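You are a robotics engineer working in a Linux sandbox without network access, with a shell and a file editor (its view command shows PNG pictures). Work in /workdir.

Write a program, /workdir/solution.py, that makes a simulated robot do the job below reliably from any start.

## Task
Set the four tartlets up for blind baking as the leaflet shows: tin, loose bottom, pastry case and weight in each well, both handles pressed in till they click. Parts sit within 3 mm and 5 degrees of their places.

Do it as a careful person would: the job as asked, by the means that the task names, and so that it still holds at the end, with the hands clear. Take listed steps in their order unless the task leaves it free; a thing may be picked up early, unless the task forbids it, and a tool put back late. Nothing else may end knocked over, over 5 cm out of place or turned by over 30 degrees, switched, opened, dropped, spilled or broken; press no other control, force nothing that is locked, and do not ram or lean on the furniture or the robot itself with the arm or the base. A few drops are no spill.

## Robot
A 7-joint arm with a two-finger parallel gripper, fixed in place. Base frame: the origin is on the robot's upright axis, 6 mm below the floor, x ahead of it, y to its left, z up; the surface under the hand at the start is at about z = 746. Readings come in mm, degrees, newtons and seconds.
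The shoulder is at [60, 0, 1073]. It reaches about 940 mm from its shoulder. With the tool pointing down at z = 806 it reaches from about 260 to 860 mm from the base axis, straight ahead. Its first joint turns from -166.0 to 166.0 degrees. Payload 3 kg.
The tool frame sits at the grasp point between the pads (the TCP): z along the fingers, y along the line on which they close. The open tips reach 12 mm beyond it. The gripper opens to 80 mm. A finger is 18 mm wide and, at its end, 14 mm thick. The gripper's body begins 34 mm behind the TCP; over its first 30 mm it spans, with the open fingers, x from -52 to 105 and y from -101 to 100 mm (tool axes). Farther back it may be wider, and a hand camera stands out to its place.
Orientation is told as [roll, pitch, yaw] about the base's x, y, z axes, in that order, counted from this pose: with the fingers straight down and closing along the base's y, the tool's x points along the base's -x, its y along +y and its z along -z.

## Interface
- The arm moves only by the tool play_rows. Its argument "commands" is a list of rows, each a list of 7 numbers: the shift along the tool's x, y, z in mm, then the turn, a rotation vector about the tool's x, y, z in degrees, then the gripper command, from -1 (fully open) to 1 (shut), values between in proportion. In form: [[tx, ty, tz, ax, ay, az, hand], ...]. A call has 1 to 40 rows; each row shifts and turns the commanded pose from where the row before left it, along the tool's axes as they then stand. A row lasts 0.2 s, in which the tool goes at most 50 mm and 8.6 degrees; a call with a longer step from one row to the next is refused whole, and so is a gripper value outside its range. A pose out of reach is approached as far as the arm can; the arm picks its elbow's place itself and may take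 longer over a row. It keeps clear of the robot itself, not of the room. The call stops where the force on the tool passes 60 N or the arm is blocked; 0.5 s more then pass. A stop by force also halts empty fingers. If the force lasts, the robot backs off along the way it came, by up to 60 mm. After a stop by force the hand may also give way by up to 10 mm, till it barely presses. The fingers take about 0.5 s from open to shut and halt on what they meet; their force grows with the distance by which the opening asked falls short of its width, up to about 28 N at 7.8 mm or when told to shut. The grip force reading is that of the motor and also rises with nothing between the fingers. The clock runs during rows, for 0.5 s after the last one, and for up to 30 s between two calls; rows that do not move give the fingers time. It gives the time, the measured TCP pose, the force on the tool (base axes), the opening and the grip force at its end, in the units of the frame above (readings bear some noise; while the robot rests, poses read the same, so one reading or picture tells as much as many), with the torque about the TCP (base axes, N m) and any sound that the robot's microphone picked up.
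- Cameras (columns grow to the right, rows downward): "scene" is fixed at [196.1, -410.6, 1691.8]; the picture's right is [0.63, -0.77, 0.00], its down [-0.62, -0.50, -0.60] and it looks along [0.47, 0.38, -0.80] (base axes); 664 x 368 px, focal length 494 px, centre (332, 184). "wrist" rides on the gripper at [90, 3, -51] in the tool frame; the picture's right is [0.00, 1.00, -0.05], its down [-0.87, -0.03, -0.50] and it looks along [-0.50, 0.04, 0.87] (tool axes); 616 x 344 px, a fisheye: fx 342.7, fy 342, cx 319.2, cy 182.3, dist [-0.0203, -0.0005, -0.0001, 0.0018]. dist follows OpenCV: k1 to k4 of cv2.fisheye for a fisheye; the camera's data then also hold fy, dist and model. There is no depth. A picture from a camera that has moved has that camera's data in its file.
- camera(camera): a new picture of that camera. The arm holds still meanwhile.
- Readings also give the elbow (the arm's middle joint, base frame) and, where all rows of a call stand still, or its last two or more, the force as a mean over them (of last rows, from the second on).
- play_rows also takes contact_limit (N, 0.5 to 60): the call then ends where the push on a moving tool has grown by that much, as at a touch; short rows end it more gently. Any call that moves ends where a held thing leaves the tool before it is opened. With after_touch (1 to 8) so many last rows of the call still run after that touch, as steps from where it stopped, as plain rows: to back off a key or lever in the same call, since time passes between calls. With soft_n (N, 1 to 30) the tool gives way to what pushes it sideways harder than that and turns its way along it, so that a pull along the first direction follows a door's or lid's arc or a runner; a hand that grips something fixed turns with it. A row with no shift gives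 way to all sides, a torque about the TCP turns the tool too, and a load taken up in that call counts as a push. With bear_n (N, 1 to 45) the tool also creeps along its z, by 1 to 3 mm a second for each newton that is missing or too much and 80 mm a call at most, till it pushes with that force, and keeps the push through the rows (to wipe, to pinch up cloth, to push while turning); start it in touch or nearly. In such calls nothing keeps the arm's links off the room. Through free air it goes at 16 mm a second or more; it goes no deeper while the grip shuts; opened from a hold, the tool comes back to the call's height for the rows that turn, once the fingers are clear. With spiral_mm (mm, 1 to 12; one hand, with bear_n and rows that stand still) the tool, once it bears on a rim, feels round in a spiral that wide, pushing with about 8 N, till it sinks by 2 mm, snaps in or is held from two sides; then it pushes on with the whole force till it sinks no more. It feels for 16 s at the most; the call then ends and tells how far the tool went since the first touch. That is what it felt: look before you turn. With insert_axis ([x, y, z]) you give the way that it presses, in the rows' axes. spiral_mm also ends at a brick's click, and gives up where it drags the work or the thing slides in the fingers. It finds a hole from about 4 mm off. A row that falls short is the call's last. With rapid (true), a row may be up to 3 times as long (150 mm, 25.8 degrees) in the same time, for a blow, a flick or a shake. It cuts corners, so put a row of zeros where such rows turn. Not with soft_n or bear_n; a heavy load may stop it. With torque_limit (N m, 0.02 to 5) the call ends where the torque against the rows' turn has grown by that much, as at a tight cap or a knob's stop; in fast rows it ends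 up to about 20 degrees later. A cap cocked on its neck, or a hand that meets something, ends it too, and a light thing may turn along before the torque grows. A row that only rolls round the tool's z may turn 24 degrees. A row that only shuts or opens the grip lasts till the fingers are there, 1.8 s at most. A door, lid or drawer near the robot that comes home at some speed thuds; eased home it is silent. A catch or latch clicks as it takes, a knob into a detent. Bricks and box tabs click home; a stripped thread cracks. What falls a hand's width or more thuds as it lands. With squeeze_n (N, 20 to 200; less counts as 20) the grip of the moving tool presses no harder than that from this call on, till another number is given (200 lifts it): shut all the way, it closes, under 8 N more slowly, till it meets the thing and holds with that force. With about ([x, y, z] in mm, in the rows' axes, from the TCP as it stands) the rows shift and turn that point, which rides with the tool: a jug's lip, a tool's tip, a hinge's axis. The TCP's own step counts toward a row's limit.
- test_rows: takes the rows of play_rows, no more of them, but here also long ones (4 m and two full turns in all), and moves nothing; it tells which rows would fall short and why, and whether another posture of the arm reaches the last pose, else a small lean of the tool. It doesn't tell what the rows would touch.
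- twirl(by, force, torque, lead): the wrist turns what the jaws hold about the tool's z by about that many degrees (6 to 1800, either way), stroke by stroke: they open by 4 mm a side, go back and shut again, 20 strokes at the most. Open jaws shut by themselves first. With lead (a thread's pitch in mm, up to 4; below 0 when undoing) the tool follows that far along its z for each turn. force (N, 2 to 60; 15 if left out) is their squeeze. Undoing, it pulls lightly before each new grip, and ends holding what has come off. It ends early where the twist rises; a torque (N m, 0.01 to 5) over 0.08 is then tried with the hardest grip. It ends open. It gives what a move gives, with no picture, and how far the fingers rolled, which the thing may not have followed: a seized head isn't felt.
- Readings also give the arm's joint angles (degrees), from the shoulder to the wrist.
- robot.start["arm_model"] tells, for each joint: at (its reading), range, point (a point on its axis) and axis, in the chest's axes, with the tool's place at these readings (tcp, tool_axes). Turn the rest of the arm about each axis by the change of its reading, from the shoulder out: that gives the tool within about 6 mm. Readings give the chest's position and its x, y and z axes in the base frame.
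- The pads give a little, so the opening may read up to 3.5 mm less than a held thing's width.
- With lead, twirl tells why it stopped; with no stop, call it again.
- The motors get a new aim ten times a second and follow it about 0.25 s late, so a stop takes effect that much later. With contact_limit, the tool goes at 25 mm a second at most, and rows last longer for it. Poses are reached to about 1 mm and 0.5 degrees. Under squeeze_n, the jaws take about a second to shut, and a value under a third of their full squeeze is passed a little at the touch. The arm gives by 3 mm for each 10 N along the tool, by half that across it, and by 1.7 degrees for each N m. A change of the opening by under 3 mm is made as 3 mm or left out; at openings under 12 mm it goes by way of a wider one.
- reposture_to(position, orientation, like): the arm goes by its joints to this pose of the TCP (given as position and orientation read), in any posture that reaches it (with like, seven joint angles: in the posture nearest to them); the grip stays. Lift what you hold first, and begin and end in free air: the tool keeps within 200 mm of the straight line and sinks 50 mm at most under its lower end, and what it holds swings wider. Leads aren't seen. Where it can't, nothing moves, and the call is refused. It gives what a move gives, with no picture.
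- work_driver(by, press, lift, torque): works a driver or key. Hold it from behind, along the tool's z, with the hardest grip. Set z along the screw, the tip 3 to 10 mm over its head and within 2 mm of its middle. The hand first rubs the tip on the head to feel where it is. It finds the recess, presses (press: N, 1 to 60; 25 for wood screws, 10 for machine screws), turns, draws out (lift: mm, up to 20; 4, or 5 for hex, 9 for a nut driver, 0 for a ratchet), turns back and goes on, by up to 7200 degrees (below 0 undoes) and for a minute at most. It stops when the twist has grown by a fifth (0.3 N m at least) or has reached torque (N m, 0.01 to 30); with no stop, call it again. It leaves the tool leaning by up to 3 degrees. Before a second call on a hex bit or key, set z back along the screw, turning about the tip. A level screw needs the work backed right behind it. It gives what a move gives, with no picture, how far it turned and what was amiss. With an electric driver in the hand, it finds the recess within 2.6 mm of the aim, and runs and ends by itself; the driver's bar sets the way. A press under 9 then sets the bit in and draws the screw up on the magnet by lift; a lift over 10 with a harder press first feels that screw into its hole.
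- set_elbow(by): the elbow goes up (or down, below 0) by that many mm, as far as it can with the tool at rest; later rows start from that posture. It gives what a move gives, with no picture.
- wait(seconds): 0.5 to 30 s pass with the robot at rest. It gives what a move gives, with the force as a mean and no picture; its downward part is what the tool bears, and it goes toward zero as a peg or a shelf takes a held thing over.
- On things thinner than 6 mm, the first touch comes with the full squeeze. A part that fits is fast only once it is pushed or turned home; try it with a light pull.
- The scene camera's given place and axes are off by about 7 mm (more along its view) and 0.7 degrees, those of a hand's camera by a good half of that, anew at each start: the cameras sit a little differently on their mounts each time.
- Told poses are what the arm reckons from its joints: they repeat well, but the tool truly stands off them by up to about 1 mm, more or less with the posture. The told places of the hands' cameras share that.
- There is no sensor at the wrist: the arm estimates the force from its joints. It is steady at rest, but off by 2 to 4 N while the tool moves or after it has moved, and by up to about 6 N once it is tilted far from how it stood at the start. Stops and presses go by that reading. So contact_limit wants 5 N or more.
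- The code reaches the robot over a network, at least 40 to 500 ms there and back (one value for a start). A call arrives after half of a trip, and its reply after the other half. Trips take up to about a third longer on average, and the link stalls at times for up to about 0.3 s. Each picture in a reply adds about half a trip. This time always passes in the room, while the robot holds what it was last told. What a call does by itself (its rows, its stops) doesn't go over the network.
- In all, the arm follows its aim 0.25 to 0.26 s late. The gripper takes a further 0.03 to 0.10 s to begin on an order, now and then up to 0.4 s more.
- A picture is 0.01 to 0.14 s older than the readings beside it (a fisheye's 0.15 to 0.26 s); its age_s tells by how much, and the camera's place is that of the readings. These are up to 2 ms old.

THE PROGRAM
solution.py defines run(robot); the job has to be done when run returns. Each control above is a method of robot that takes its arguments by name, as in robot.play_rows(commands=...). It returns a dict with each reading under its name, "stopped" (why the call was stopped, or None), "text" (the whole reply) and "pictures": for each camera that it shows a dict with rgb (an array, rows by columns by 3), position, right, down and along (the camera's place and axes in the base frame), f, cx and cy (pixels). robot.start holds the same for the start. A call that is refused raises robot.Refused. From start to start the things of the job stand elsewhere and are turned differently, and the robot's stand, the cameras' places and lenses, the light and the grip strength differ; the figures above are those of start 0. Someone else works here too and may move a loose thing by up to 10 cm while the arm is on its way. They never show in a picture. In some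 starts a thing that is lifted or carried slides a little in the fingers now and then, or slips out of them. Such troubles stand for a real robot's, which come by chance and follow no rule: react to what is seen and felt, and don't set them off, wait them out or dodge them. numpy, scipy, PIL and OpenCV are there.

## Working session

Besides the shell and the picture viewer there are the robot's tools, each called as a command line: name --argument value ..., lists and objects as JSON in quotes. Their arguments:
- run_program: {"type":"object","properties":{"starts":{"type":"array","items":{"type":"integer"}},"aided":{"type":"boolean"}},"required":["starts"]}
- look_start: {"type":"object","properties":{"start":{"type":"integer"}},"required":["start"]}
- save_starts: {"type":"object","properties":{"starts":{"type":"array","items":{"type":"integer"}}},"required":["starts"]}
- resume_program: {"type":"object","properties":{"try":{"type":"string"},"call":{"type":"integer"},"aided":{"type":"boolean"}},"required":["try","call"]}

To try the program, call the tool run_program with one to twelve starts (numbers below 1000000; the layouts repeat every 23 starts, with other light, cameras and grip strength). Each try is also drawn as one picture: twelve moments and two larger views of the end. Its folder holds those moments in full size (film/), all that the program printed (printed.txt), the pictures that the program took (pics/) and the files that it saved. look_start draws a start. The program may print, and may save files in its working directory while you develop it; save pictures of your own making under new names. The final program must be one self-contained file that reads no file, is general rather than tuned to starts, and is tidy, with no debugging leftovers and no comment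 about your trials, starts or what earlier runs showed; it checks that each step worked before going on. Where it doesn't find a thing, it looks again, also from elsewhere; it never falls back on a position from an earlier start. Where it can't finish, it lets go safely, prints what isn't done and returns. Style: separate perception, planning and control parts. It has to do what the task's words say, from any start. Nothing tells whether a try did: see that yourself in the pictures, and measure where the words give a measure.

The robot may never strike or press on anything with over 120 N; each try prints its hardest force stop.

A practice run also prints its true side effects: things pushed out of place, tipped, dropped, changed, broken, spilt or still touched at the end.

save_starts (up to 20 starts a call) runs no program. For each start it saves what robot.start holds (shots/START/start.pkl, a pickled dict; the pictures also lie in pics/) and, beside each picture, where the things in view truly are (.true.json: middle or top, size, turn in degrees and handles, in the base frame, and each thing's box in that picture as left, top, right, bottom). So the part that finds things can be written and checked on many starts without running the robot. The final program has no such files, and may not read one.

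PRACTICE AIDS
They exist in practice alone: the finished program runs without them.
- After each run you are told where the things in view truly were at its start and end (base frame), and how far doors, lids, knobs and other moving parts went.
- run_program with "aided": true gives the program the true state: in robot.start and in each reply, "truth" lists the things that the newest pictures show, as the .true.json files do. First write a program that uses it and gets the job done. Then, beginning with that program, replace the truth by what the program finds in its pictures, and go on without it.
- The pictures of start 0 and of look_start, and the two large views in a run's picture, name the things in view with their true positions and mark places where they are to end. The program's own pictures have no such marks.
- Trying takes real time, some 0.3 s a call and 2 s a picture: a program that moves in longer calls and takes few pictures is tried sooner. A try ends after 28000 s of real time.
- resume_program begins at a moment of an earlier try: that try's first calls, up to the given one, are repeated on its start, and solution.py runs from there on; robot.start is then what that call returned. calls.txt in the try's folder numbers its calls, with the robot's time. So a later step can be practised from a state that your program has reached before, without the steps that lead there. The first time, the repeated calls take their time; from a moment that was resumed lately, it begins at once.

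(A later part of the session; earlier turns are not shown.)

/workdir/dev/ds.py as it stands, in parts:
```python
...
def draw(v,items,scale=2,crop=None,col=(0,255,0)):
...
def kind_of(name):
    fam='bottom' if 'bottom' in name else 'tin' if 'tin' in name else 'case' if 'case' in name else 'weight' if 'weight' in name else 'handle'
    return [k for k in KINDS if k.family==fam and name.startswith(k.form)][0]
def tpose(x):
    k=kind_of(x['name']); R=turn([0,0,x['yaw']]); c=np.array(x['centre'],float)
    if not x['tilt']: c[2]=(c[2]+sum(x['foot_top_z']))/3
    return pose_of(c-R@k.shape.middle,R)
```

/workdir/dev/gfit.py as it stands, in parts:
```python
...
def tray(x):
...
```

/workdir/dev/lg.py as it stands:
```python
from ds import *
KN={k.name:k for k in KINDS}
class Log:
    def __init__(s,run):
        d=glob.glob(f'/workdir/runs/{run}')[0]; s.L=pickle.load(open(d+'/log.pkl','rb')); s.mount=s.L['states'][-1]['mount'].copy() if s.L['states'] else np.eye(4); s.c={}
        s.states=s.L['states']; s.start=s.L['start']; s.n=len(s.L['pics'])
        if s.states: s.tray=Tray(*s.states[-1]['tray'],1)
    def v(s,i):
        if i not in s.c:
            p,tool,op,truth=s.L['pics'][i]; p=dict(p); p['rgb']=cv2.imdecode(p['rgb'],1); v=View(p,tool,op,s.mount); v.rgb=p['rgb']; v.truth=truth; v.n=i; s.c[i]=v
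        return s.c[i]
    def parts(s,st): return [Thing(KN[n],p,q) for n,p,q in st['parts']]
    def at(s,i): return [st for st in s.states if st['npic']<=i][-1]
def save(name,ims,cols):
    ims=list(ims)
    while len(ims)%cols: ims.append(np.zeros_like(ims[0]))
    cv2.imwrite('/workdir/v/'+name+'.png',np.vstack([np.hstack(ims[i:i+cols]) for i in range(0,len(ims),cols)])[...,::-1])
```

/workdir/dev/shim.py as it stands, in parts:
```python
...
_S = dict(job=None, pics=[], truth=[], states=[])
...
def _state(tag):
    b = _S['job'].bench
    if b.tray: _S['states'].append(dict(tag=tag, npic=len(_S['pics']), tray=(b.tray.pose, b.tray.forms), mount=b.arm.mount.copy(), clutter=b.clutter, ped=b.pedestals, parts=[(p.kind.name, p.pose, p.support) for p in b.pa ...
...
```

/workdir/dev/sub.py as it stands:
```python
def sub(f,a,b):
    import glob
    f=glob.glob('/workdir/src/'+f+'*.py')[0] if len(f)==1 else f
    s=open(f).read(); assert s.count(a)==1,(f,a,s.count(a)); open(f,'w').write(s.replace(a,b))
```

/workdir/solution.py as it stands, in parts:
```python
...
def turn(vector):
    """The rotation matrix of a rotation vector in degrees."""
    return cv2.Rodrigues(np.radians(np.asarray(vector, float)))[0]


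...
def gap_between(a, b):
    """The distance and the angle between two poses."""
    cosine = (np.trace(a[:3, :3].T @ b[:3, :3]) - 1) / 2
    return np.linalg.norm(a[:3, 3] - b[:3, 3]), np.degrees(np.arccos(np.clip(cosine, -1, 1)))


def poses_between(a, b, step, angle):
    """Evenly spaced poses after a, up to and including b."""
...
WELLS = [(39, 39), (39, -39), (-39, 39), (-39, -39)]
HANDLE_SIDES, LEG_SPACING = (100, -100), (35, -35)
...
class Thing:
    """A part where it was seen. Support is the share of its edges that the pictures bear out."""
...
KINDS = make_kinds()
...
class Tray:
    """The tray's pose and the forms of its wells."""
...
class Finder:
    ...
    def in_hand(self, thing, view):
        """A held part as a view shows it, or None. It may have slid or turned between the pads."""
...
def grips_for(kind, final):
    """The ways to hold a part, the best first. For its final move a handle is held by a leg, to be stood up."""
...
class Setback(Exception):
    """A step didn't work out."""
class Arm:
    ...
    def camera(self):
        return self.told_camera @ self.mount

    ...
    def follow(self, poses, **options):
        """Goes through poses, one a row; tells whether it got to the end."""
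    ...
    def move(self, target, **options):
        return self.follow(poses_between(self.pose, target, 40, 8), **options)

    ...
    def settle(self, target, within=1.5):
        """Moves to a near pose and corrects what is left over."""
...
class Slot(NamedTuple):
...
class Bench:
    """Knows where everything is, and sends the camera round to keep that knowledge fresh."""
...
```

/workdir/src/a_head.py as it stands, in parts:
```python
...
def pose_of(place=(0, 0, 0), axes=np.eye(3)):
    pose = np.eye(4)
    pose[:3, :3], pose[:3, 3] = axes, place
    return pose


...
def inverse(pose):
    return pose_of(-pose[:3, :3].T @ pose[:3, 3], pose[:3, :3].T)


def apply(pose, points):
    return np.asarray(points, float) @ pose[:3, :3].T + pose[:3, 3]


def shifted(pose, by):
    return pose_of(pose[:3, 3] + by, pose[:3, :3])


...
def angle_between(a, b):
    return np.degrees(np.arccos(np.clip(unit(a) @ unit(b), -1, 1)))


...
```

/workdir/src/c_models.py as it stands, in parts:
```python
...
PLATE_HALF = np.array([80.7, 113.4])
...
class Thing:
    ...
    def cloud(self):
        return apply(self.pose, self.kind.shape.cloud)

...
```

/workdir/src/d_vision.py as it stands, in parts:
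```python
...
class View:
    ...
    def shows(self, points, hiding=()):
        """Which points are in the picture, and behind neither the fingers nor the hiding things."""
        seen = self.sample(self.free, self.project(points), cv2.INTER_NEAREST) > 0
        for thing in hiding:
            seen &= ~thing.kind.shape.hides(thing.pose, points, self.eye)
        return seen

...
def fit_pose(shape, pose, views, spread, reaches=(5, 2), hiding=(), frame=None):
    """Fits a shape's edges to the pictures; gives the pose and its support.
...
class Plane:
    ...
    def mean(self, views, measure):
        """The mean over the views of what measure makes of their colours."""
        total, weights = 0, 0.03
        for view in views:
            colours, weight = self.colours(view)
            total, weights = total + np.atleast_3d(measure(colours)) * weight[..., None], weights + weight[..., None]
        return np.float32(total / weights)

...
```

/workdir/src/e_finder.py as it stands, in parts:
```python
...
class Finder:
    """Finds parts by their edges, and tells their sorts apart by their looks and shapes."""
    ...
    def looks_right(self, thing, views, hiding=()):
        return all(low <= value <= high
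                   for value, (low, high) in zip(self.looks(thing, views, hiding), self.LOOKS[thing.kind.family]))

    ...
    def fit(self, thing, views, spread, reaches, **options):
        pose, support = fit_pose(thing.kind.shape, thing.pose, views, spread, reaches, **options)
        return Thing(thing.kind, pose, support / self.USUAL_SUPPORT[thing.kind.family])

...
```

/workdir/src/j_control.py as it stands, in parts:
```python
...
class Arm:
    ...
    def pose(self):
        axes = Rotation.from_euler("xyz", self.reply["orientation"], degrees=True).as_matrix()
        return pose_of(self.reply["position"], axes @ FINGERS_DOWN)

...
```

```bash
cd /workdir; grep -v "    pic\|    t[0-9]" runs/009_start94/out.txt | cut -c1-210 | sed -n '2p;21,125p'
```

```text
SURVEY [700.3  81.6 764. ] 0.6232382833075355 [ 2.5  2.  -6. ] 18 403 cpu 17.978701663
PART <square tin [ -0.8 182.    2.9] tilt 0.0 yaw 86.9 s1.12>
  plan cost 1.6 w58.0 o73 pick [ -0.8 182.   15.7] lean 0 tw -3 place [-39.   39.   23.5] lean 0 tw -0
  refit [30] <square tin [ -0.8 182.    2.9] tilt 0.0 yaw 86.9 s1.12> -> <square tin [ -0.9 182.4   3. ] tilt 0.0 yaw 87.0 s1.05> ERR [-0.6 -0.   1. ] tilt 0 dyaw 0 
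  inhand 31 <square tin [-38.6  38.2  45.8] tilt 0.2 yaw 89.9 s1.52> (array([ 0.7, -0.1, -0.3]), array([ 0.4, -0.1,  0.2])) ERR [-0.6 -0.4  0.8] tilt 0 dyaw 0
  refit [32] <square tin [-39.   39.    9.7] tilt 0.0 yaw 90.0 s1.05> -> <square tin [-39.1  39.5   9.8] tilt 0.0 yaw 90.0 s1.51> ERR [-0.  -0.2  0.8] tilt 0 dyaw 0 
PART <square tin [123.9 280.4   3. ] tilt 0.0 yaw 38.3 s0.95>
  plan cost 10.9 w68.5 o80 pick [122.5 280.6  15.6] lean 20 tw 173 place [-137.    81.4   16.5] lean 20 tw 90
  refit [33] <square tin [123.9 280.4   3. ] tilt 0.0 yaw 38.3 s0.95> -> <square tin [123.6 281.    3. ] tilt 0.0 yaw 38.5 s1.20> ERR [-0.6  0.1  1. ] tilt 0 dyaw -0 
  inhand 34 <square tin [-136.3   78.6   39. ] tilt 0.4 yaw -44.5 s1.38> (array([ 0.6, -0.1,  0. ]), array([-0.2,  0.6,  0.1])) ERR [-0.4  0.4  0.9] tilt 1 dyaw -0
  refit [35] <square tin [-137.    80.     2.9] tilt 0.0 yaw -45.0 s1.20> -> <square tin [-137.1   80.6    3.1] tilt 0.0 yaw -45.3 s1.35> ERR [-0.2  0.4  1.1] tilt 0 dyaw 0 
  refit [36, 37, 38] <square tin [-137.1   80.6    3.1] tilt 0.0 yaw -45.3 s1.35> -> <square tin [-137.2   80.4    2.8] tilt 0.0 yaw -45.2 s1.31> ERR [-0.3  0.3  0.7] tilt 0 dyaw 0 
PART <square tin [-137.2   80.4    2.8] tilt 0.0 yaw -45.2 s1.31>
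  plan cost 3.3 w58.0 o73 pick [-137.2   80.4   15.6] lean 0 tw -45 place [ 39.  -39.   23.5] lean 0 tw -0
  refit [39] <square tin [-137.2   80.4    2.8] tilt 0.0 yaw -45.2 s1.31> -> <square tin [-137.1   80.2    3. ] tilt 0.0 yaw -45.0 s1.15> ERR [-0.3  0.1  1. ] tilt 0 dyaw 0 
  inhand 40 <square tin [ 38.1 -39.4  45.4] tilt 0.6 yaw -0.7 s1.38> (array([ 1.2, -0. , -0.1]), array([0.2, 0.1, 0.3])) ERR [-0.4  0.4  0.4] tilt 1 dyaw -0
  refit [41] <square tin [ 39.  -39.    9.7] tilt 0.0 yaw -0.0 s1.15> -> <square tin [ 39.3 -39.1  10. ] tilt 0.0 yaw 0.5 s1.45> ERR [-0.3  0.7  1. ] tilt 0 dyaw -0 
PART <round tin [ -41.  -157.8    3.1] tilt 0.0 yaw -0.4 s1.13>
  plan cost 1.3 w57.9 o73 pick [ -41.  -157.8   15.9] lean 0 tw 45 place [-39.  -39.   23.5] lean 0 tw 45
  refit [42] <round tin [ -41.  -157.8    3.1] tilt 0.0 yaw -0.4 s1.13> -> <round tin [ -41.3 -158.1    3.2] tilt 0.0 yaw -0.3 s1.12> ERR [-0.2 -0.7  1.2] tilt 0 dyaw 0 
  inhand 43 <round tin [-38.1 -38.2  45.8] tilt 0.8 yaw -0.2 s1.32> (array([ 0.1, -0.1,  0.3]), array([ 0.1, -0.2,  0.3])) ERR [-0.7  0.1  0.8] tilt 1 dyaw 0
  refit [44] <round tin [-39.  -39.    9.7] tilt 0.0 yaw -0.2 s1.12> -> <round tin [-38.1 -38.6  10.1] tilt 0.0 yaw -0.3 s1.33> ERR [-0.6 -0.3  1.1] tilt 0 dyaw -0 
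PART <round tin [  93.3 -345.8    1.9] tilt 0.0 yaw 0.1 s0.80>
  plan cost 3.9 w57.9 o73 pick [  93.3 -345.8   14.8] lean 0 tw 45 place [39.  39.  23.5] lean 0 tw 45
  refit [45] <round tin [  93.3 -345.8    1.9] tilt 0.0 yaw 0.1 s0.80> -> <round tin [  92.7 -345.7    2.4] tilt 0.0 yaw 0.1 s1.06> ERR [-0.2  0.4  0.5] tilt 0 dyaw 0 
  inhand 46 <round tin [38.1 39.1 47.7] tilt 0.4 yaw 0.4 s1.42> (array([ 0.1, -0.1, -0.4]), array([-0.2, -0.1,  0.1])) ERR [-0.9 -0.2  0.8] tilt 0 dyaw 0
  refit [47] <round tin [39.  39.   9.7] tilt 0.0 yaw 0.4 s1.06> -> <round tin [38.7 39.3 10.1] tilt 0.0 yaw 0.6 s1.35> ERR [-0.2  0.   1.2] tilt 0 dyaw 0 
PART <square bottom [-11.5 261.8   6.5] tilt 0.0 yaw 76.4 s1.10>
  plan cost 3.9 w41.0 o56 pick [-11.5 261.8  14.5] lean 0 tw 76 place [-39.  39.  33.] lean 0 tw 90
  refit [48] <square bottom [-11.5 261.8   6.5] tilt 0.0 yaw 76.4 s1.10> -> <square bottom [-11.7 262.1   6.3] tilt 0.0 yaw 76.4 s0.94> ERR [-0.8 -0.4  0.4] tilt 0 dyaw 1 
  inhand 49 <square bottom [-38.5  39.5  60.5] tilt 0.3 yaw 89.7 s1.00> (array([-0.1,  0. ,  0.1]), array([-0.3,  0.2,  0.4])) ERR [-0.5 -0.2  0.5] tilt 0 dyaw -0
  refit [50] <square bottom [-39.   39.    3.1] tilt 0.0 yaw 90.0 s0.94> -> <square bottom [-39.1  41.    3. ] tilt 0.0 yaw 92.7 s1.10> ERR [-0.1  0.4  0. ] tilt 0 dyaw 0 
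PART <square bottom [-11.8 352.7   6.3] tilt 0.0 yaw -13.3 s1.05>
  plan cost 5.8 w41.0 o56 pick [-11.8 352.7  14.3] lean 0 tw 77 place [ 39. -39.  33.] lean 0 tw 90
  refit [51] <square bottom [-11.8 352.7   6.3] tilt 0.0 yaw -13.3 s1.05> -> <square bottom [-11.8 352.9   6.1] tilt 0.0 yaw -13.1 s0.95> ERR [-0.4  0.4  0.1] tilt 0 dyaw 0 
  inhand 52 <square bottom [ 38.6 -39.   59.6] tilt 0.4 yaw -0.5 s1.02> (array([-0.3, -0.1,  0. ]), array([ 0.1, -0. ,  0.5])) ERR [0.  0.8 0.6] tilt 0 dyaw -0
  refit [53] <square bottom [ 39. -39.   3.] tilt 0.0 yaw -0.0 s0.95> -> <square bottom [ 39. -39.   3.] tilt 0.0 yaw 0.7 s1.11> ERR [-0.5 -0.3  0. ] tilt 0 dyaw -0 
PART <round bottom [-106.2  170.9    6.3] tilt 0.0 yaw 0.0 s1.07>
  plan cost 3.9 w40.9 o56 pick [-106.2  170.9   14.3] lean 0 tw 90 place [39. 39. 33.] lean 0 tw 90
  refit [54] <round bottom [-106.2  170.9    6.3] tilt 0.0 yaw 0.0 s1.07> -> <round bottom [-106.4  171.6    6.3] tilt 0.0 yaw 0.0 s1.00> ERR [-0.1  0.6  0.2] tilt 0 dyaw 0 
  inhand 55 <round bottom [39.7 38.5 60.2] tilt 0.2 yaw 0.1 s0.83> (array([-0.1, -0. ,  0.1]), array([ 0. , -0.3, -0.1])) ERR [-0.2  0.3  0.2] tilt 0 dyaw 0
  refit [56] <round bottom [39.  39.   3.1] tilt 0.0 yaw 0.1 s1.00> -> <round bottom [38.7 38.9  3.1] tilt 0.0 yaw 0.1 s1.12> ERR [-0.3  0.7  0.1] tilt 0 dyaw 0 
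PART <round bottom [-104.6  261.4    6.2] tilt 0.0 yaw 0.0 s1.09>
  plan cost 4.9 w40.9 o56 pick [-104.6  261.4   14.2] lean 0 tw 90 place [-39. -39.  33.] lean 0 tw 90
  refit [57] <round bottom [-104.6  261.4    6.2] tilt 0.0 yaw 0.0 s1.09> -> <round bottom [-105.1  262.     6.1] tilt 0.0 yaw 0.0 s1.01> ERR [-0.2 -0.   0.1] tilt 0 dyaw 0 
  inhand 58 <round bottom [-38.9 -39.8  60.4] tilt 0.5 yaw -0.7 s0.95> (array([-0.3,  0. , -0.1]), array([ 0.1, -0.4,  0.3])) ERR [-0.5  0.6  0.4] tilt 1 dyaw -0
  refit [59] <round bottom [-39.  -39.    3.1] tilt 0.0 yaw -0.7 s1.01> -> <round bottom [-38.5 -38.2   3. ] tilt 0.0 yaw -0.7 s1.12> ERR [-0.1  1.2  0. ] tilt 0 dyaw 0 
PART <square case [  65.2 -188.2    4.1] tilt 0.0 yaw 43.6 s1.24>
  plan cost 2.7 w52.0 o67 pick [  65.2 -188.2   20.2] lean 0 tw 44 place [ 39. -39.  34.] lean 0 tw -0
  refit [60] <square case [  65.2 -188.2    4.1] tilt 0.0 yaw 43.6 s1.24> -> <square case [  64.7 -188.2    4. ] tilt 0.0 yaw 43.7 s1.34> ERR [-1.  -0.3  1. ] tilt 0 dyaw 0 
  inhand 61 <square case [ 43.8 -39.   49.6] tilt 2.4 yaw -0.1 s1.16> (array([-3.2,  0. ,  3.5]), array([ 0.1, -2.7,  0.7])) ERR [ 3.2  0.7 -2.4] tilt 0 dyaw -1
  refit [62] <square case [ 39.  -39.   13.9] tilt 0.0 yaw -0.0 s1.34> -> <square case [ 37.6 -39.2  14.2] tilt 0.0 yaw 0.3 s1.51> ERR [0.1 0.5 0.2] tilt 0 dyaw -0 
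PART <square case [ 122.4 -275.7    4.2] tilt 0.0 yaw 37.8 s1.04>
  plan cost 6.8 w52.0 o67 pick [ 121.5 -276.4   20.2] lean 10 tw 38 place [-39.   37.9  33.9] lean 10 tw 90
  refit [63] <square case [ 122.4 -275.7    4.2] tilt 0.0 yaw 37.8 s1.04> -> <square case [ 121.7 -276.1    3.8] tilt 0.0 yaw 37.6 s1.36> ERR [-0.6  0.   0.8] tilt 0 dyaw -0 
  inhand 64 <square case [-38.9  42.1  51.5] tilt 1.8 yaw 92.5 s1.07> (array([-2.3, -0.1,  2.7]), array([-1. , -1.5, -2.4])) ERR [ 0.1  2.4 -1.5] tilt 0 dyaw 3
  refit [65] <square case [-39.   39.   13.9] tilt 0.0 yaw 90.0 s1.36> -> <square case [-38.6  37.7  14.2] tilt 0.0 yaw 87.8 s1.35> ERR [0.5 0.  0.2] tilt 0 dyaw 0 
PART <round case [ 69.9 156.    3.7] tilt 0.0 yaw -0.0 s1.38>
  plan cost 2.4 w51.9 o67 pick [ 69.9 156.   19.8] lean 0 tw 15 place [39. 39. 34.] lean 0 tw 15
  refit [66] <round case [ 69.9 156.    3.7] tilt 0.0 yaw -0.0 s1.38> -> None ERR [-15.6 -91.1   0.7] tilt 0 dyaw 0 [1.7 1.7 9.8 0.4]
  refit [67, 68, 69] <round case [ 69.9 156.    3.7] tilt 0.0 yaw -0.0 s1.38> -> None ERR [-15.6 -91.1   0.7] tilt 0 dyaw 0 [1.8 1.8 9.3 0.4]
  FIND [70, 71, 72] ['round case'] ['<round case [ 85.  246.5   3.1] tilt 0.0 yaw 0.2 s1.19>ERR [-1.  -0.5  0.2] tilt 0 dyaw -0']
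Trying again: the round case isn't where it was
PART <round case [ 85.  246.5   3.1] tilt 0.0 yaw 0.2 s1.19>
  plan cost 4.2 w51.9 o67 pick [ 84.2 247.3  19.1] lean 10 tw -45 place [38.2 39.8 35.4] lean 10 tw -45
  refit [73] <round case [ 85.  246.5   3.1] tilt 0.0 yaw 0.2 s1.19> -> <round case [ 85.  247.2   3.4] tilt 0.0 yaw 0.3 s1.46> ERR [-1.   0.2  0.5] tilt 0 dyaw -0 
  inhand 74 <round case [39.9 37.5 53.7] tilt 0.6 yaw 0.9 s1.15> (array([-1.9,  0. ,  1.3]), array([ 0.2, -0.6, -0.6])) ERR [ 1.  -0.7 -0.3] tilt 0 dyaw -0
  refit [75] <round case [39.  39.  13.9] tilt 0.0 yaw 0.9 s1.46> -> <round case [38.  40.8 14.2] tilt 0.0 yaw 0.9 s1.40> ERR [0.  0.6 0.3] tilt 0 dyaw -0 
PART <round case [106.9 378.5   3.5] tilt 0.0 yaw 0.2 s0.92>
  plan cost 12.9 w51.9 o67 pick [104.1 376.9  18.7] lean 30 tw -150 place [-38.2 -42.1  36.1] lean 30 tw -75
  refit [76] <round case [106.9 378.5   3.5] tilt 0.0 yaw 0.2 s0.92> -> <round case [107.  379.2   3.8] tilt 0.0 yaw 0.2 s1.23> ERR [-0.7  0.4  0.9] tilt 0 dyaw -0 
  inhand 77 <round case [-40.8 -36.1  57.9] tilt 7.2 yaw 76.5 s0.92> (array([ 0.4, -0.1,  0.2]), array([ 0.8,  7.2, -1.3])) ERR [-0.3  2.3  1.9] tilt 0 dyaw 0
  refit [78] <round case [-39.  -39.   13.9] tilt 0.0 yaw 76.7 s1.23> -> <round case [-37.6 -38.5  14.3] tilt 0.0 yaw 76.7 s1.12> ERR [-0.1 -0.1  0.3] tilt 0 dyaw -0 
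PART <square weight [-133.9 -182.1   12.1] tilt 0.0 yaw 36.4 s0.99>
  plan cost 3.8 w16.6 o32 pick [-133.9 -182.1   26.4] lean 0 tw -54 place [ 39.  -39.   39.5] lean 0 tw -90
  refit [79] <square weight [-133.9 -182.1   12.1] tilt 0.0 yaw 36.4 s0.99> -> <square weight [-134.6 -181.2   12.1] tilt 0.0 yaw 36.0 s1.20> ERR [-0.4  0.6  1. ] tilt 0 dyaw 0 
  inhand 80 <square weight [ 38.5 -38.4  59.8] tilt 2.6 yaw 0.3 s0.86> (array([ 0.6, -0.1, -0. ]), array([ 0.7, -2.9,  0.1])) ERR [-0.   0.4  0.9] tilt 1 dyaw -0
  refit [81] <square weight [ 39.  -39.   24.3] tilt 0.0 yaw -0.0 s1.20> -> <square weight [ 39.1 -40.4  24.4] tilt 0.0 yaw 0.1 s1.03> ERR [-0.4 -0.6  0.4] tilt 0 dyaw 0 
PART <square weight [   1.1 -388.5   11.8] tilt 0.0 yaw 46.5 s0.93>
  plan cost 5.2 w16.6 o32 pick [   1.1 -388.5   26.1] lean 0 tw -43 place [-39.   39.   39.5] lean 0 tw -0
  refit [82] <square weight [   1.1 -388.5   11.8] tilt 0.0 yaw 46.5 s0.93> -> <square weight [   0.4 -388.    11.7] tilt 0.0 yaw 47.0 s1.21> ERR [-0.3  0.5  0.7] tilt 0 dyaw 0 
  inhand 83 <square weight [-39.   38.9  60.6] tilt 0.4 yaw 90.5 s0.88> (array([-0.2, -0. , -0. ]), array([ 0.3, -0. , -0.3])) ERR [-0.9  0.2  0.6] tilt 0 dyaw 1
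  refit [84] <square weight [-39.   39.   24.3] tilt 0.0 yaw 90.0 s1.21> -> <square weight [-38.2  39.1  24.3] tilt 0.0 yaw 89.7 s1.26> ERR [0.8 0.5 0.3] tilt 0 dyaw -0 
PART <round weight [  34.1 -286.2   11.9] tilt 0.0 yaw 0.6 s1.01>
  plan cost 3.2 w16.6 o32 pick [  34.1 -286.2   26.1] lean 0 tw 1 place [-39.  -39.   39.5] lean 0 tw -0
  refit [85] <round weight [  34.1 -286.2   11.9] tilt 0.0 yaw 0.6 s1.01> -> <round weight [  33.7 -286.    11.8] tilt 0.0 yaw 0.5 s1.21> ERR [-0.6  0.8  0.8] tilt 0 dyaw 0 
  inhand 86 <round weight [-38.7 -39.3  59.9] tilt 1.1 yaw 0.2 s0.90> (array([ 0.4, -0. ,  0.2]), array([0.9, 0.1, 0.1])) ERR [-0.3  0.1  0.9] tilt 0 dyaw -0
  refit [87] <round weight [-39.  -39.   24.3] tilt 0.0 yaw 0.2 s1.21> -> <round weight [-37.4 -38.8  24.4] tilt 0.0 yaw 0.2 s1.24> ERR [1.1 0.5 0.4] tilt 0 dyaw 0 
PART <round weight [-156.2 -283.1   11.4] tilt 0.0 yaw 0.1 s0.96>
  plan cost 5.4 w16.6 o32 pick [-156.2 -283.1   25.7] lean 0 tw -45 place [39.  39.  39.5] lean 0 tw -45
  refit [88] <round weight [-156.2 -283.1   11.4] tilt 0.0 yaw 0.1 s0.96> -> <round weight [-156.9 -282.4   11.5] tilt 0.0 yaw 0.2 s1.21> ERR [-0.2  0.3  0.4] tilt 0 dyaw -0 
  inhand 89 <round weight [38.6 39.8 61.1] tilt 1.3 yaw 0.2 s0.79> (array([ 0.9, -0.1, -0.8]), array([ 0.9, -1.1, -0. ])) ERR [-0.4  0.6  1.1] tilt 0 dyaw 0
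  refit [90] <round weight [39.  39.  24.3] tilt 0.0 yaw 0.2 s1.21> -> <round weight [40.  38.5 24.3] tilt 0.0 yaw 0.3 s1.23> ERR [0.1 0.3 0.3] tilt 0 dyaw -0 
PART <handle [-224.   -48.5   -4.7] tilt 88.1 yaw -170.0 s0.97>
  plan cost 14.7 w14.0 o29 pick [-226.8  -27.8    1.9] lean 10 tw 11 place [-158.     2.1    9.6] lean 20 tw 90
  refit [91, 92] <handle [-224.   -48.5   -4.7] tilt 88.1 yaw -170.0 s0.97> -> <handle [-224.2  -47.6   -2.4] tilt 98.7 yaw -170.5 s1.01>  
Trying again: the handle lies differently
PART <handle [-136.8  404.5   -1.3] tilt 95.7 yaw 67.1 s1.10>
  plan cost 20.9 w5.9 o21 pick [-138.   442.9    7.7] lean 16 tw 157 place [-104.9   58.1    9.5] lean 22 tw 30
  refit [93, 94] <handle [-136.8  404.5   -1.3] tilt 95.7 yaw 67.1 s1.10> -> <handle [-137.4  404.1   -0.1] tilt 93.5 yaw 66.9 s0.92>  
  inhand 95 <handle [-136.1   79.9   38.3] tilt 85.0 yaw -59.7 s1.17> (array([-0.1,  0.5, -0.5]), array([0.5, 5. , 0.5])) 
  refit [96] <handle [-137.    80.     1.5] tilt 90.0 yaw -60.0 s0.92> -> <handle [-136.2   79.9    2.8] tilt 87.6 yaw -59.9 s1.21>  
  refit [97, 98, 99] <handle [-136.2   79.9    2.8] tilt 87.6 yaw -59.9 s1.21> -> <handle [-135.8   80.2    2. ] tilt 87.6 yaw -59.9 s1.00>  
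PART <handle [-135.8   80.2    2. ] tilt 87.6 yaw -59.9 s1.00>
  plan cost 13.6 w14.0 o29 pick [-153.7   69.7    9.3] lean 2 tw -60 place [-155.2   69.5    8.5] lean 0 tw -60
  refit [100, 101] <handle [-135.8   80.2    2. ] tilt 87.6 yaw -59.9 s1.00> -> <handle [-136.    79.8    1.7] tilt 95.4 yaw -59.6 s0.99>  
```

```bash
cd /workdir/dev
python3 -c "
from lg import *
L=Log('009_start1')
ims=[cv2.resize(L.v(i).rgb[144:,140:500],None,fx=1.8,fy=1.8,interpolation=cv2.INTER_CUBIC) for i in (55,61,68,71)]
ims+=[cv2.resize(L.v(i).rgb,ims[0].shape[1::-1],interpolation=cv2.INTER_CUBIC) for i in (84,101,102,85)]
save('a',ims,2)
"
```

```text
(no output)
```

View /workdir/v/a.png

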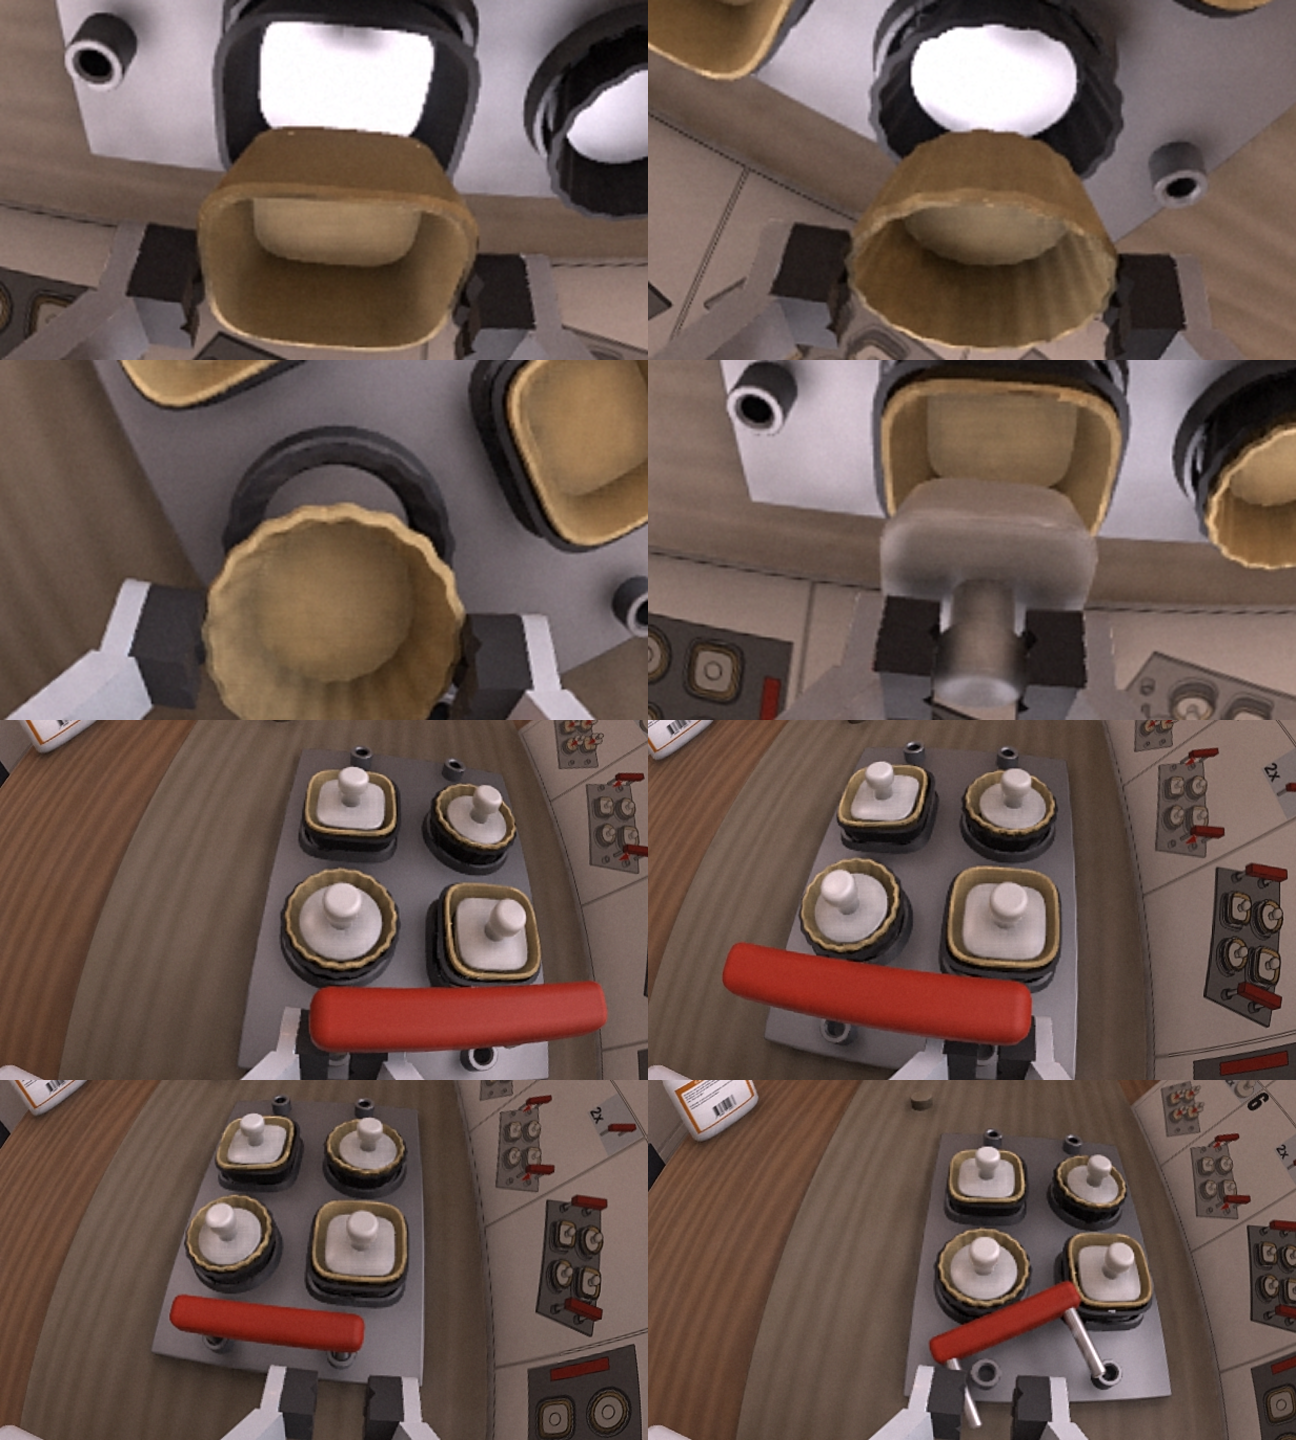

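```bash
cd /workdir/dev; python3 - <<'EOF'
from sub import sub
sub('a','''def inverse(pose):
    return pose_of(-pose[:3, :3].T @ pose[:3, 3], pose[:3, :3].T)


''','')
sub('a','import numpy as np\n','import numpy as np\nfrom numpy.linalg import inv as inverse\n')
EOF
cat > t13.py <<'EOF'
from lg import *
for run,ids in (('009_start1',(55,58,61,68)),('009_start94',(61,64,74,77))):
  L=Log(run)
  for i in ids:
    v=L.v(i); x=min([x for x in v.truth if 'case' in x['name']],key=lambda x:np.linalg.norm(x['centre']-v.tool[:3,3])); k=kind_of(x['name']); p=shifted(tpose(x),.7*Z); R=[]
    c=v.tool@pose_of(apply(inverse(v.tool)@p,k.shape.middle))
    for sy in (1,.96,.92,.88):
      for sx in (1,1.02,1.04,1.06):
        for sz in (1,1.04):
          q=c@np.diag([sx,sy,sz,1])@inverse(c)@p
          f,s=fit_pose(k.shape,q,[v],[3,.5,3,3,10,10],(4,2,1),frame=v.tool); r=f@inverse(q)@p
          R.append((round(s/.52,2),sy,sx,sz,(v.tool[:3,:3].T@(apply(r,k.shape.middle)-apply(p,k.shape.middle))).round(1).tolist(),round(angle_between(r[:3,2],Z),1)))
    print(run,i,k.name,'w',v.opening/52,R[0],sorted(R)[::-1][:3])
EOF
python3 t13.py; python3 -c "
from lg import *
L=Log('009_start94'); k=KN['handle']
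st=L.at(100); p=[q for q in L.parts(st) if q.kind is k and abs(apply(inverse(L.tray.pose),q.middle)[1]-80)<20][0]
print([ (i,x) for i in range(91,183) for x in L.v(i).truth if 'handle' in x['name']][:8])
save('a',[draw(L.v(i),[(k.shape,p.pose)],3,600) for i in (96,97,98,99,100,101)],3)
"
```

```text
009_start1 55 square case w 0.9153846153846155 (np.float64(1.09), 1, 1, 1, [-2.6, -0.5, 1.5], np.float64(1.7)) [(np.float64(1.37), 0.92, 1.02, 1, [-1.4, 0.2, 0.5], np.float64(0.1)), (np.float64(1.36), 0.96, 1.04, 1.04, [-4.5, 0.3, 2.7], np.float64(0.4)), (np.float64(1.36), 0.92, 1.04, 1, [-1.7, 0.2, 0.5], np.float64(0.6))]
009_start1 58 square case w 0.9038461538461539 (np.float64(0.91), 1, 1, 1, [-2.8, -0.3, 1.6], np.float64(1.9)) [(np.float64(1.15), 0.92, 1, 1, [-1.3, 0.1, 0.6], np.float64(0.7)), (np.float64(1.14), 0.92, 1.04, 1, [-2.0, 0.1, 0.9], np.float64(0.7)), (np.float64(1.14), 0.92, 1.02, 1, [-1.7, 0.1, 0.8], np.float64(0.2))]
009_start1 61 round case w 0.9365384615384615 (np.float64(1.12), 1, 1, 1, [-2.9, -0.1, 2.3], np.float64(2.1)) [(np.float64(1.18), 0.96, 1.02, 1, [-1.6, -0.0, 1.0], np.float64(0.4)), (np.float64(1.17), 0.96, 1.04, 1, [-1.8, -0.0, 1.1], np.float64(0.6)), (np.float64(1.15), 0.96, 1.06, 1, [-2.1, -0.0, 1.1], np.float64(1.4))]
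009_start1 68 round case w 0.8999999999999999 (np.float64(0.84), 1, 1, 1, [-0.3, -0.4, 0.0], np.float64(2.0)) [(np.float64(1.18), 0.88, 1, 1, [2.0, 0.2, -1.5], np.float64(0.4)), (np.float64(1.17), 0.88, 1.04, 1, [1.5, 0.2, -1.4], np.float64(1.6)), (np.float64(1.17), 0.88, 1.02, 1, [1.6, 0.2, -1.4], np.float64(0.9))]
009_start94 61 square case w 0.9423076923076923 (np.float64(1.13), 1, 1, 1, [-3.2, 0.5, 3.4], np.float64(2.5)) [(np.float64(1.25), 0.96, 1, 1, [-1.6, 0.5, 2.1], np.float64(2.1)), (np.float64(1.22), 1, 1, 1.04, [-4.0, 0.5, 4.1], np.float64(3.2)), (np.float64(1.21), 1, 1.02, 1.04, [-4.4, 0.5, 4.3], np.float64(2.6))]
009_start94 64 square case w 0.9211538461538461 (np.float64(1.08), 1, 1, 1, [-3.2, 0.1, 3.2], np.float64(2.1)) [(np.float64(1.27), 0.92, 1, 1, [-0.7, 0.1, 1.1], np.float64(1.5)), (np.float64(1.26), 0.96, 1, 1.04, [-3.0, 0.2, 3.1], np.float64(2.7)), (np.float64(1.25), 0.96, 1.02, 1.04, [-3.4, 0.2, 3.3], np.float64(2.1))]
009_start94 74 round case w 0.9211538461538461 (np.float64(1.15), 1, 1, 1, [-1.1, 0.0, 1.6], np.float64(0.6)) [(np.float64(1.36), 0.96, 1.04, 1, [-0.7, -0.0, 1.2], np.float64(0.7)), (np.float64(1.35), 0.96, 1.06, 1, [-1.1, 0.0, 1.4], np.float64(1.2)), (np.float64(1.34), 0.96, 1.02, 1, [-0.3, -0.0, 1.0], np.float64(0.2))]
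009_start94 77 round case w 0.9346153846153846 (np.float64(0.92), 1, 1, 1, [1.6, -0.4, 0.8], np.float64(5.6)) [(np.float64(0.96), 0.92, 1.06, 1.04, [0.3, -0.2, 0.0], np.float64(3.3)), (np.float64(0.96), 0.92, 1.04, 1.04, [0.6, -0.1, 0.1], np.float64(3.0)), (np.float64(0.96), 0.92, 1.02, 1.04, [1.1, -0.1, 0.3], np.float64(3.5))]
[]
```

View /workdir/v/a.png

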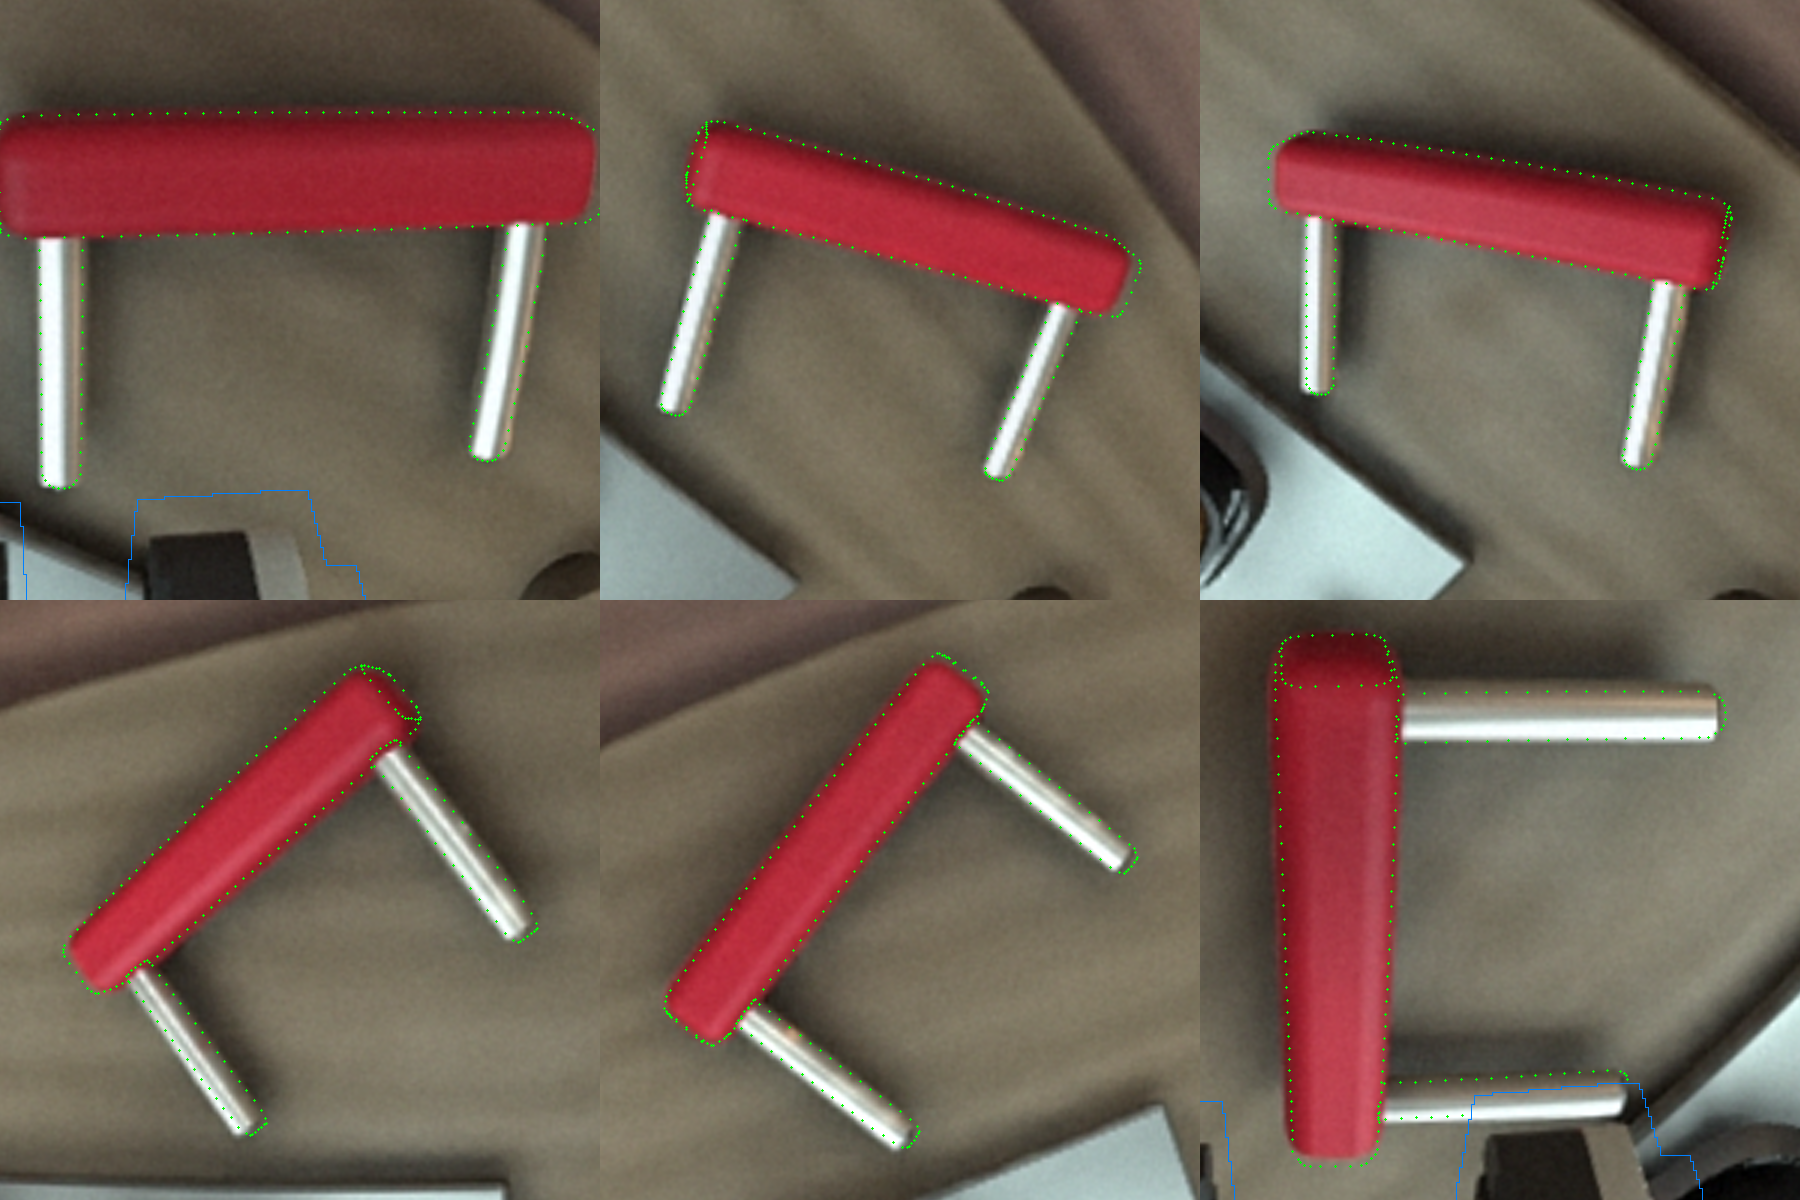

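```bash
cd /workdir/dev; cat > t14.py <<'EOF'
from lg import *
for run in ('009_start94','009_start1'):
  L=Log(run); F=Finder(L.tray,[L.v(i) for i in range(17,23)]); out=[]
  for i in range(30,min(L.n,100)):
    v=L.v(i); st=L.at(i); parts=L.parts(st)
    for p in parts:
        loc=apply(inverse(L.tray.pose),p.middle)
        if (np.abs(loc[:2])<PLATE_HALF).all(): continue
        d=np.linalg.norm(p.middle-v.eye); hid=[q for q in parts if q is not p and np.linalg.norm(q.middle-p.middle)<120]
        if d<330 and v.shows(p.cloud[::10],hid).mean()>.8:
            f=F.fit(p,[v],[1]*6,(2.5,),hiding=hid); el=90-angle_between(v.eye-p.middle,Z)
            out.append((f.support,d,el))
            if f.support<.6 or (run[-1]=='4' and abs(loc[1]-156)<3): print(run,i,st['tag'],'|',p.kind.name,loc.round(),'d %.0f el %.0f s %.2f'%(d,el,f.support),F.looks_right(f,[v],hid))
  print(len(out))
EOF
python3 t14.py; grep -n "" ../runs/009_start1/calls.txt | sed -n '1,4p;370,385p' | cut -c1-150
```

```text
009_start94 30 plan square tin | round case [ 70. 156.   4.] d 194 el 34 s 1.37 True
009_start94 31 plan square tin | square tin [ -1. 182.   3.] d 222 el 29 s 0.07 False
009_start94 32 plan square tin | square tin [ -1. 182.   3.] d 227 el 31 s 0.07 False
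009_start94 35 plan square tin | round case [ 70. 156.   4.] d 281 el 29 s 1.18 True
009_start94 36 plan square tin | round case [ 70. 156.   4.] d 319 el 32 s 1.17 True
009_start94 39 plan square tin | round case [ 70. 156.   4.] d 293 el 22 s 1.16 True
009_start94 51 plan square bottom | handle [-137.  405.   -1.] d 209 el 32 s 0.43 True
009_start94 61 plan square case | square case [  65. -188.    4.] d 218 el 32 s 0.07 False
009_start94 62 plan square case | round case [ 70. 156.   4.] d 268 el 29 s 0.06 False
009_start94 62 plan square case | square case [  65. -188.    4.] d 227 el 35 s 0.07 False
009_start94 66 plan round case | round case [ 70. 156.   4.] d 143 el 52 s 0.05 False
009_start94 67 plan round case | round case [ 70. 156.   4.] d 188 el 65 s 0.04 False
009_start94 68 plan round case | round case [ 70. 156.   4.] d 191 el 63 s 0.04 False
009_start94 69 plan round case | round case [ 70. 156.   4.] d 188 el 65 s 0.06 False
009_start94 70 plan round case | round case [ 70. 156.   4.] d 283 el 65 s 0.03 False
009_start94 71 plan round case | round case [ 70. 156.   4.] d 288 el 63 s 0.04 False
009_start94 72 plan round case | round case [ 70. 156.   4.] d 283 el 65 s 0.03 False
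009_start94 80 plan square weight | square weight [-134. -182.   12.] d 308 el 22 s 0.05 False
009_start94 81 plan square weight | square weight [-134. -182.   12.] d 311 el 24 s 0.02 False
009_start94 86 plan round weight | round weight [  34. -286.   12.] d 312 el 21 s 0.04 False
009_start94 87 plan round weight | round weight [  34. -286.   12.] d 314 el 23 s 0.03 False
79
009_start1 55 plan square case | square case [  87. -166.    3.] d 223 el 32 s 0.04 False
009_start1 56 plan square case | square case [  87. -166.    3.] d 228 el 35 s 0.05 False
57
1:1 1.1 s play_rows
2:2 3.5 s play_rows
3:3 3.7 s camera
4:4 4.9 s play_rows
370:370 651.8 s play_rows
371:371 652.9 s play_rows
372:372 654.0 s play_rows
373:373 654.3 s camera
374:374 656.7 s play_rows
375:375 657.0 s camera
376:376 660.7 s play_rows
377:377 661.0 s camera
378:378 663.8 s play_rows
379:379 664.1 s camera
380:380 667.7 s play_rows
381:381 669.5 s play_rows
382:382 670.9 s play_rows
383:383 671.9 s play_rows
384:384 672.8 s play_rows
385:385 673.8 s play_rows
```

```bash
cd /workdir/dev; cat > resume.py <<'EOF'
# resume.py RUN PIC [STATE_PIC]: writes dev/_state.py (state as of the last plan at or before picture PIC+1) and prints the call number of picture PIC
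from lg import *
import base64,zlib
run,pic=sys.argv[1],int(sys.argv[2]); L=Log(run); st=L.at(pic+1)
calls=[int(l.split()[0]) for l in open(glob.glob(f'/workdir/runs/{run}')[0]+'/calls.txt') if 'camera' in l]
grey=st.get('grey'); grey=Finder(L.tray,[L.v(i) for i in range(17,23)]).grey if grey is None else grey
blob=base64.b64encode(zlib.compress(pickle.dumps((st,{k:v for k,v in L.start.items() if k!='truth'},grey)))).decode()
open('_state.py','w').write(f'''
import base64,zlib
_ST,_START,_GREY=pickle.loads(zlib.decompress(base64.b64decode("{blob}")))
class _Proxy:
    def __init__(s,r):
        s.r=r; s.start={{**_START,**r.wait(seconds=0.5)}}; s.start['pictures']=r.camera(camera='wrist')['pictures']
    def __getattr__(s,k): return getattr(s.r,k)
def _restore(b):
    b.arm.mount[:]=_ST['mount']; b.tray=Tray(*_ST['tray'],1); b.clutter=_ST['clutter']; b.pedestals=_ST['ped']
    b.finder=Finder.__new__(Finder); b.finder.tray=b.tray; b.finder.grey=_GREY
    b.parts=[Thing([k for k in KINDS if k.name==n][0],p,q) for n,p,q in _ST['parts']]
    places=[*zip(b.tray.forms,WELLS),*(("",(0,y)) for y in HANDLE_SIDES)]
    b.slots=[Slot(k,b.tray.pose@pose_of([*pl,k.seat])) for k in KINDS for f,pl in places if f==k.form]
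    if 'experiment' in globals(): experiment(_S['job'])
Bench.survey=_restore
_run2=run
def run(robot): _run2(_Proxy(robot))
''')
print('call',calls[pic-1-(len(calls)>=L.n)*0],'state',st['tag'],st['npic'])
EOF
cat > mk.sh <<'EOF'
#!/bin/bash
# mk.sh final | dev | survey [extra files]
cd /workdir; cat src/*.py > solution.py
[ "$1" = final ] && exit
cat dev/shim.py >> solution.py
[ "$1" = survey ] && echo "SURVEY_ONLY = True" >> solution.py || echo "SURVEY_ONLY = False" >> solution.py
shift; for f in "$@"; do cat $f >> solution.py; done
python3 -c "import ast;ast.parse(open('/workdir/solution.py').read())"
EOF
python3 resume.py 009_start1 101
cat > x1.py <<'EOF'
def experiment(job):
    arm,b=job.arm,job.bench; T=b.tray.pose; arm.opening=0.0
    k=KINDS[-1]; goal=T@pose_of([0,-100,k.seat],turn(180*Z))
    g=min((g for g in grips_for(k,True) if g.cost==0),key=lambda g:gap_between(shifted(goal@g.pose,35*Z),arm.pose)[0]); held=inverse(g.pose)
    def look(): return b.finder.in_hand(Thing(k,arm.pose@held),arm.look())
    def probe(dx,dy,yaw=0):
        piv=T@pose_of([35,-100,0]); tool=piv@pose_of([dx,dy,0],turn(yaw*Z))@inverse(piv)@goal@g.pose
        arm.move(shifted(tool,16*Z)); arm.settle(shifted(tool,15*Z),0.6)
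        ok=arm.follow(poses_between(arm.pose,shifted(tool,2*Z),1.0,8),contact_limit=5)
        h=inverse(T)@arm.pose@held
        print('PROBE',dx,dy,yaw,ok,'near',apply(h,[-35,0,0])-[35,-100,0],'far',apply(h,[35,0,0])-[-35,-100,0],arm.reply['wrist_force'],arm.reply['torque'],arm.width)
        arm.move(shifted(arm.pose,(tool[2,3]+16-arm.pose[2,3])*Z)); look()
    look()
    for a in [(0,0),(0,1.5),(0,-1.5),(1.5,0),(-1.5,0),(0,3),(0,-3),(3,0),(-3,0),(0,0,2.5),(0,0,-2.5),(0,4.5),(0,-4.5),(0,0,4),(0,0)]: probe(*a)
    raise Setback('end of experiment')
EOF
./mk.sh dev dev/_state.py dev/x1.py
```

```text
call 365 state plan handle 99
```

```bash
cd /workdir; sed -n '362,368p' runs/009_start1/calls.txt
```

```text
362 637.0 s play_rows
363 638.2 s play_rows
364 645.0 s play_rows
365 645.3 s camera
366 647.0 s play_rows
367 648.0 s play_rows
368 649.0 s play_rows
```

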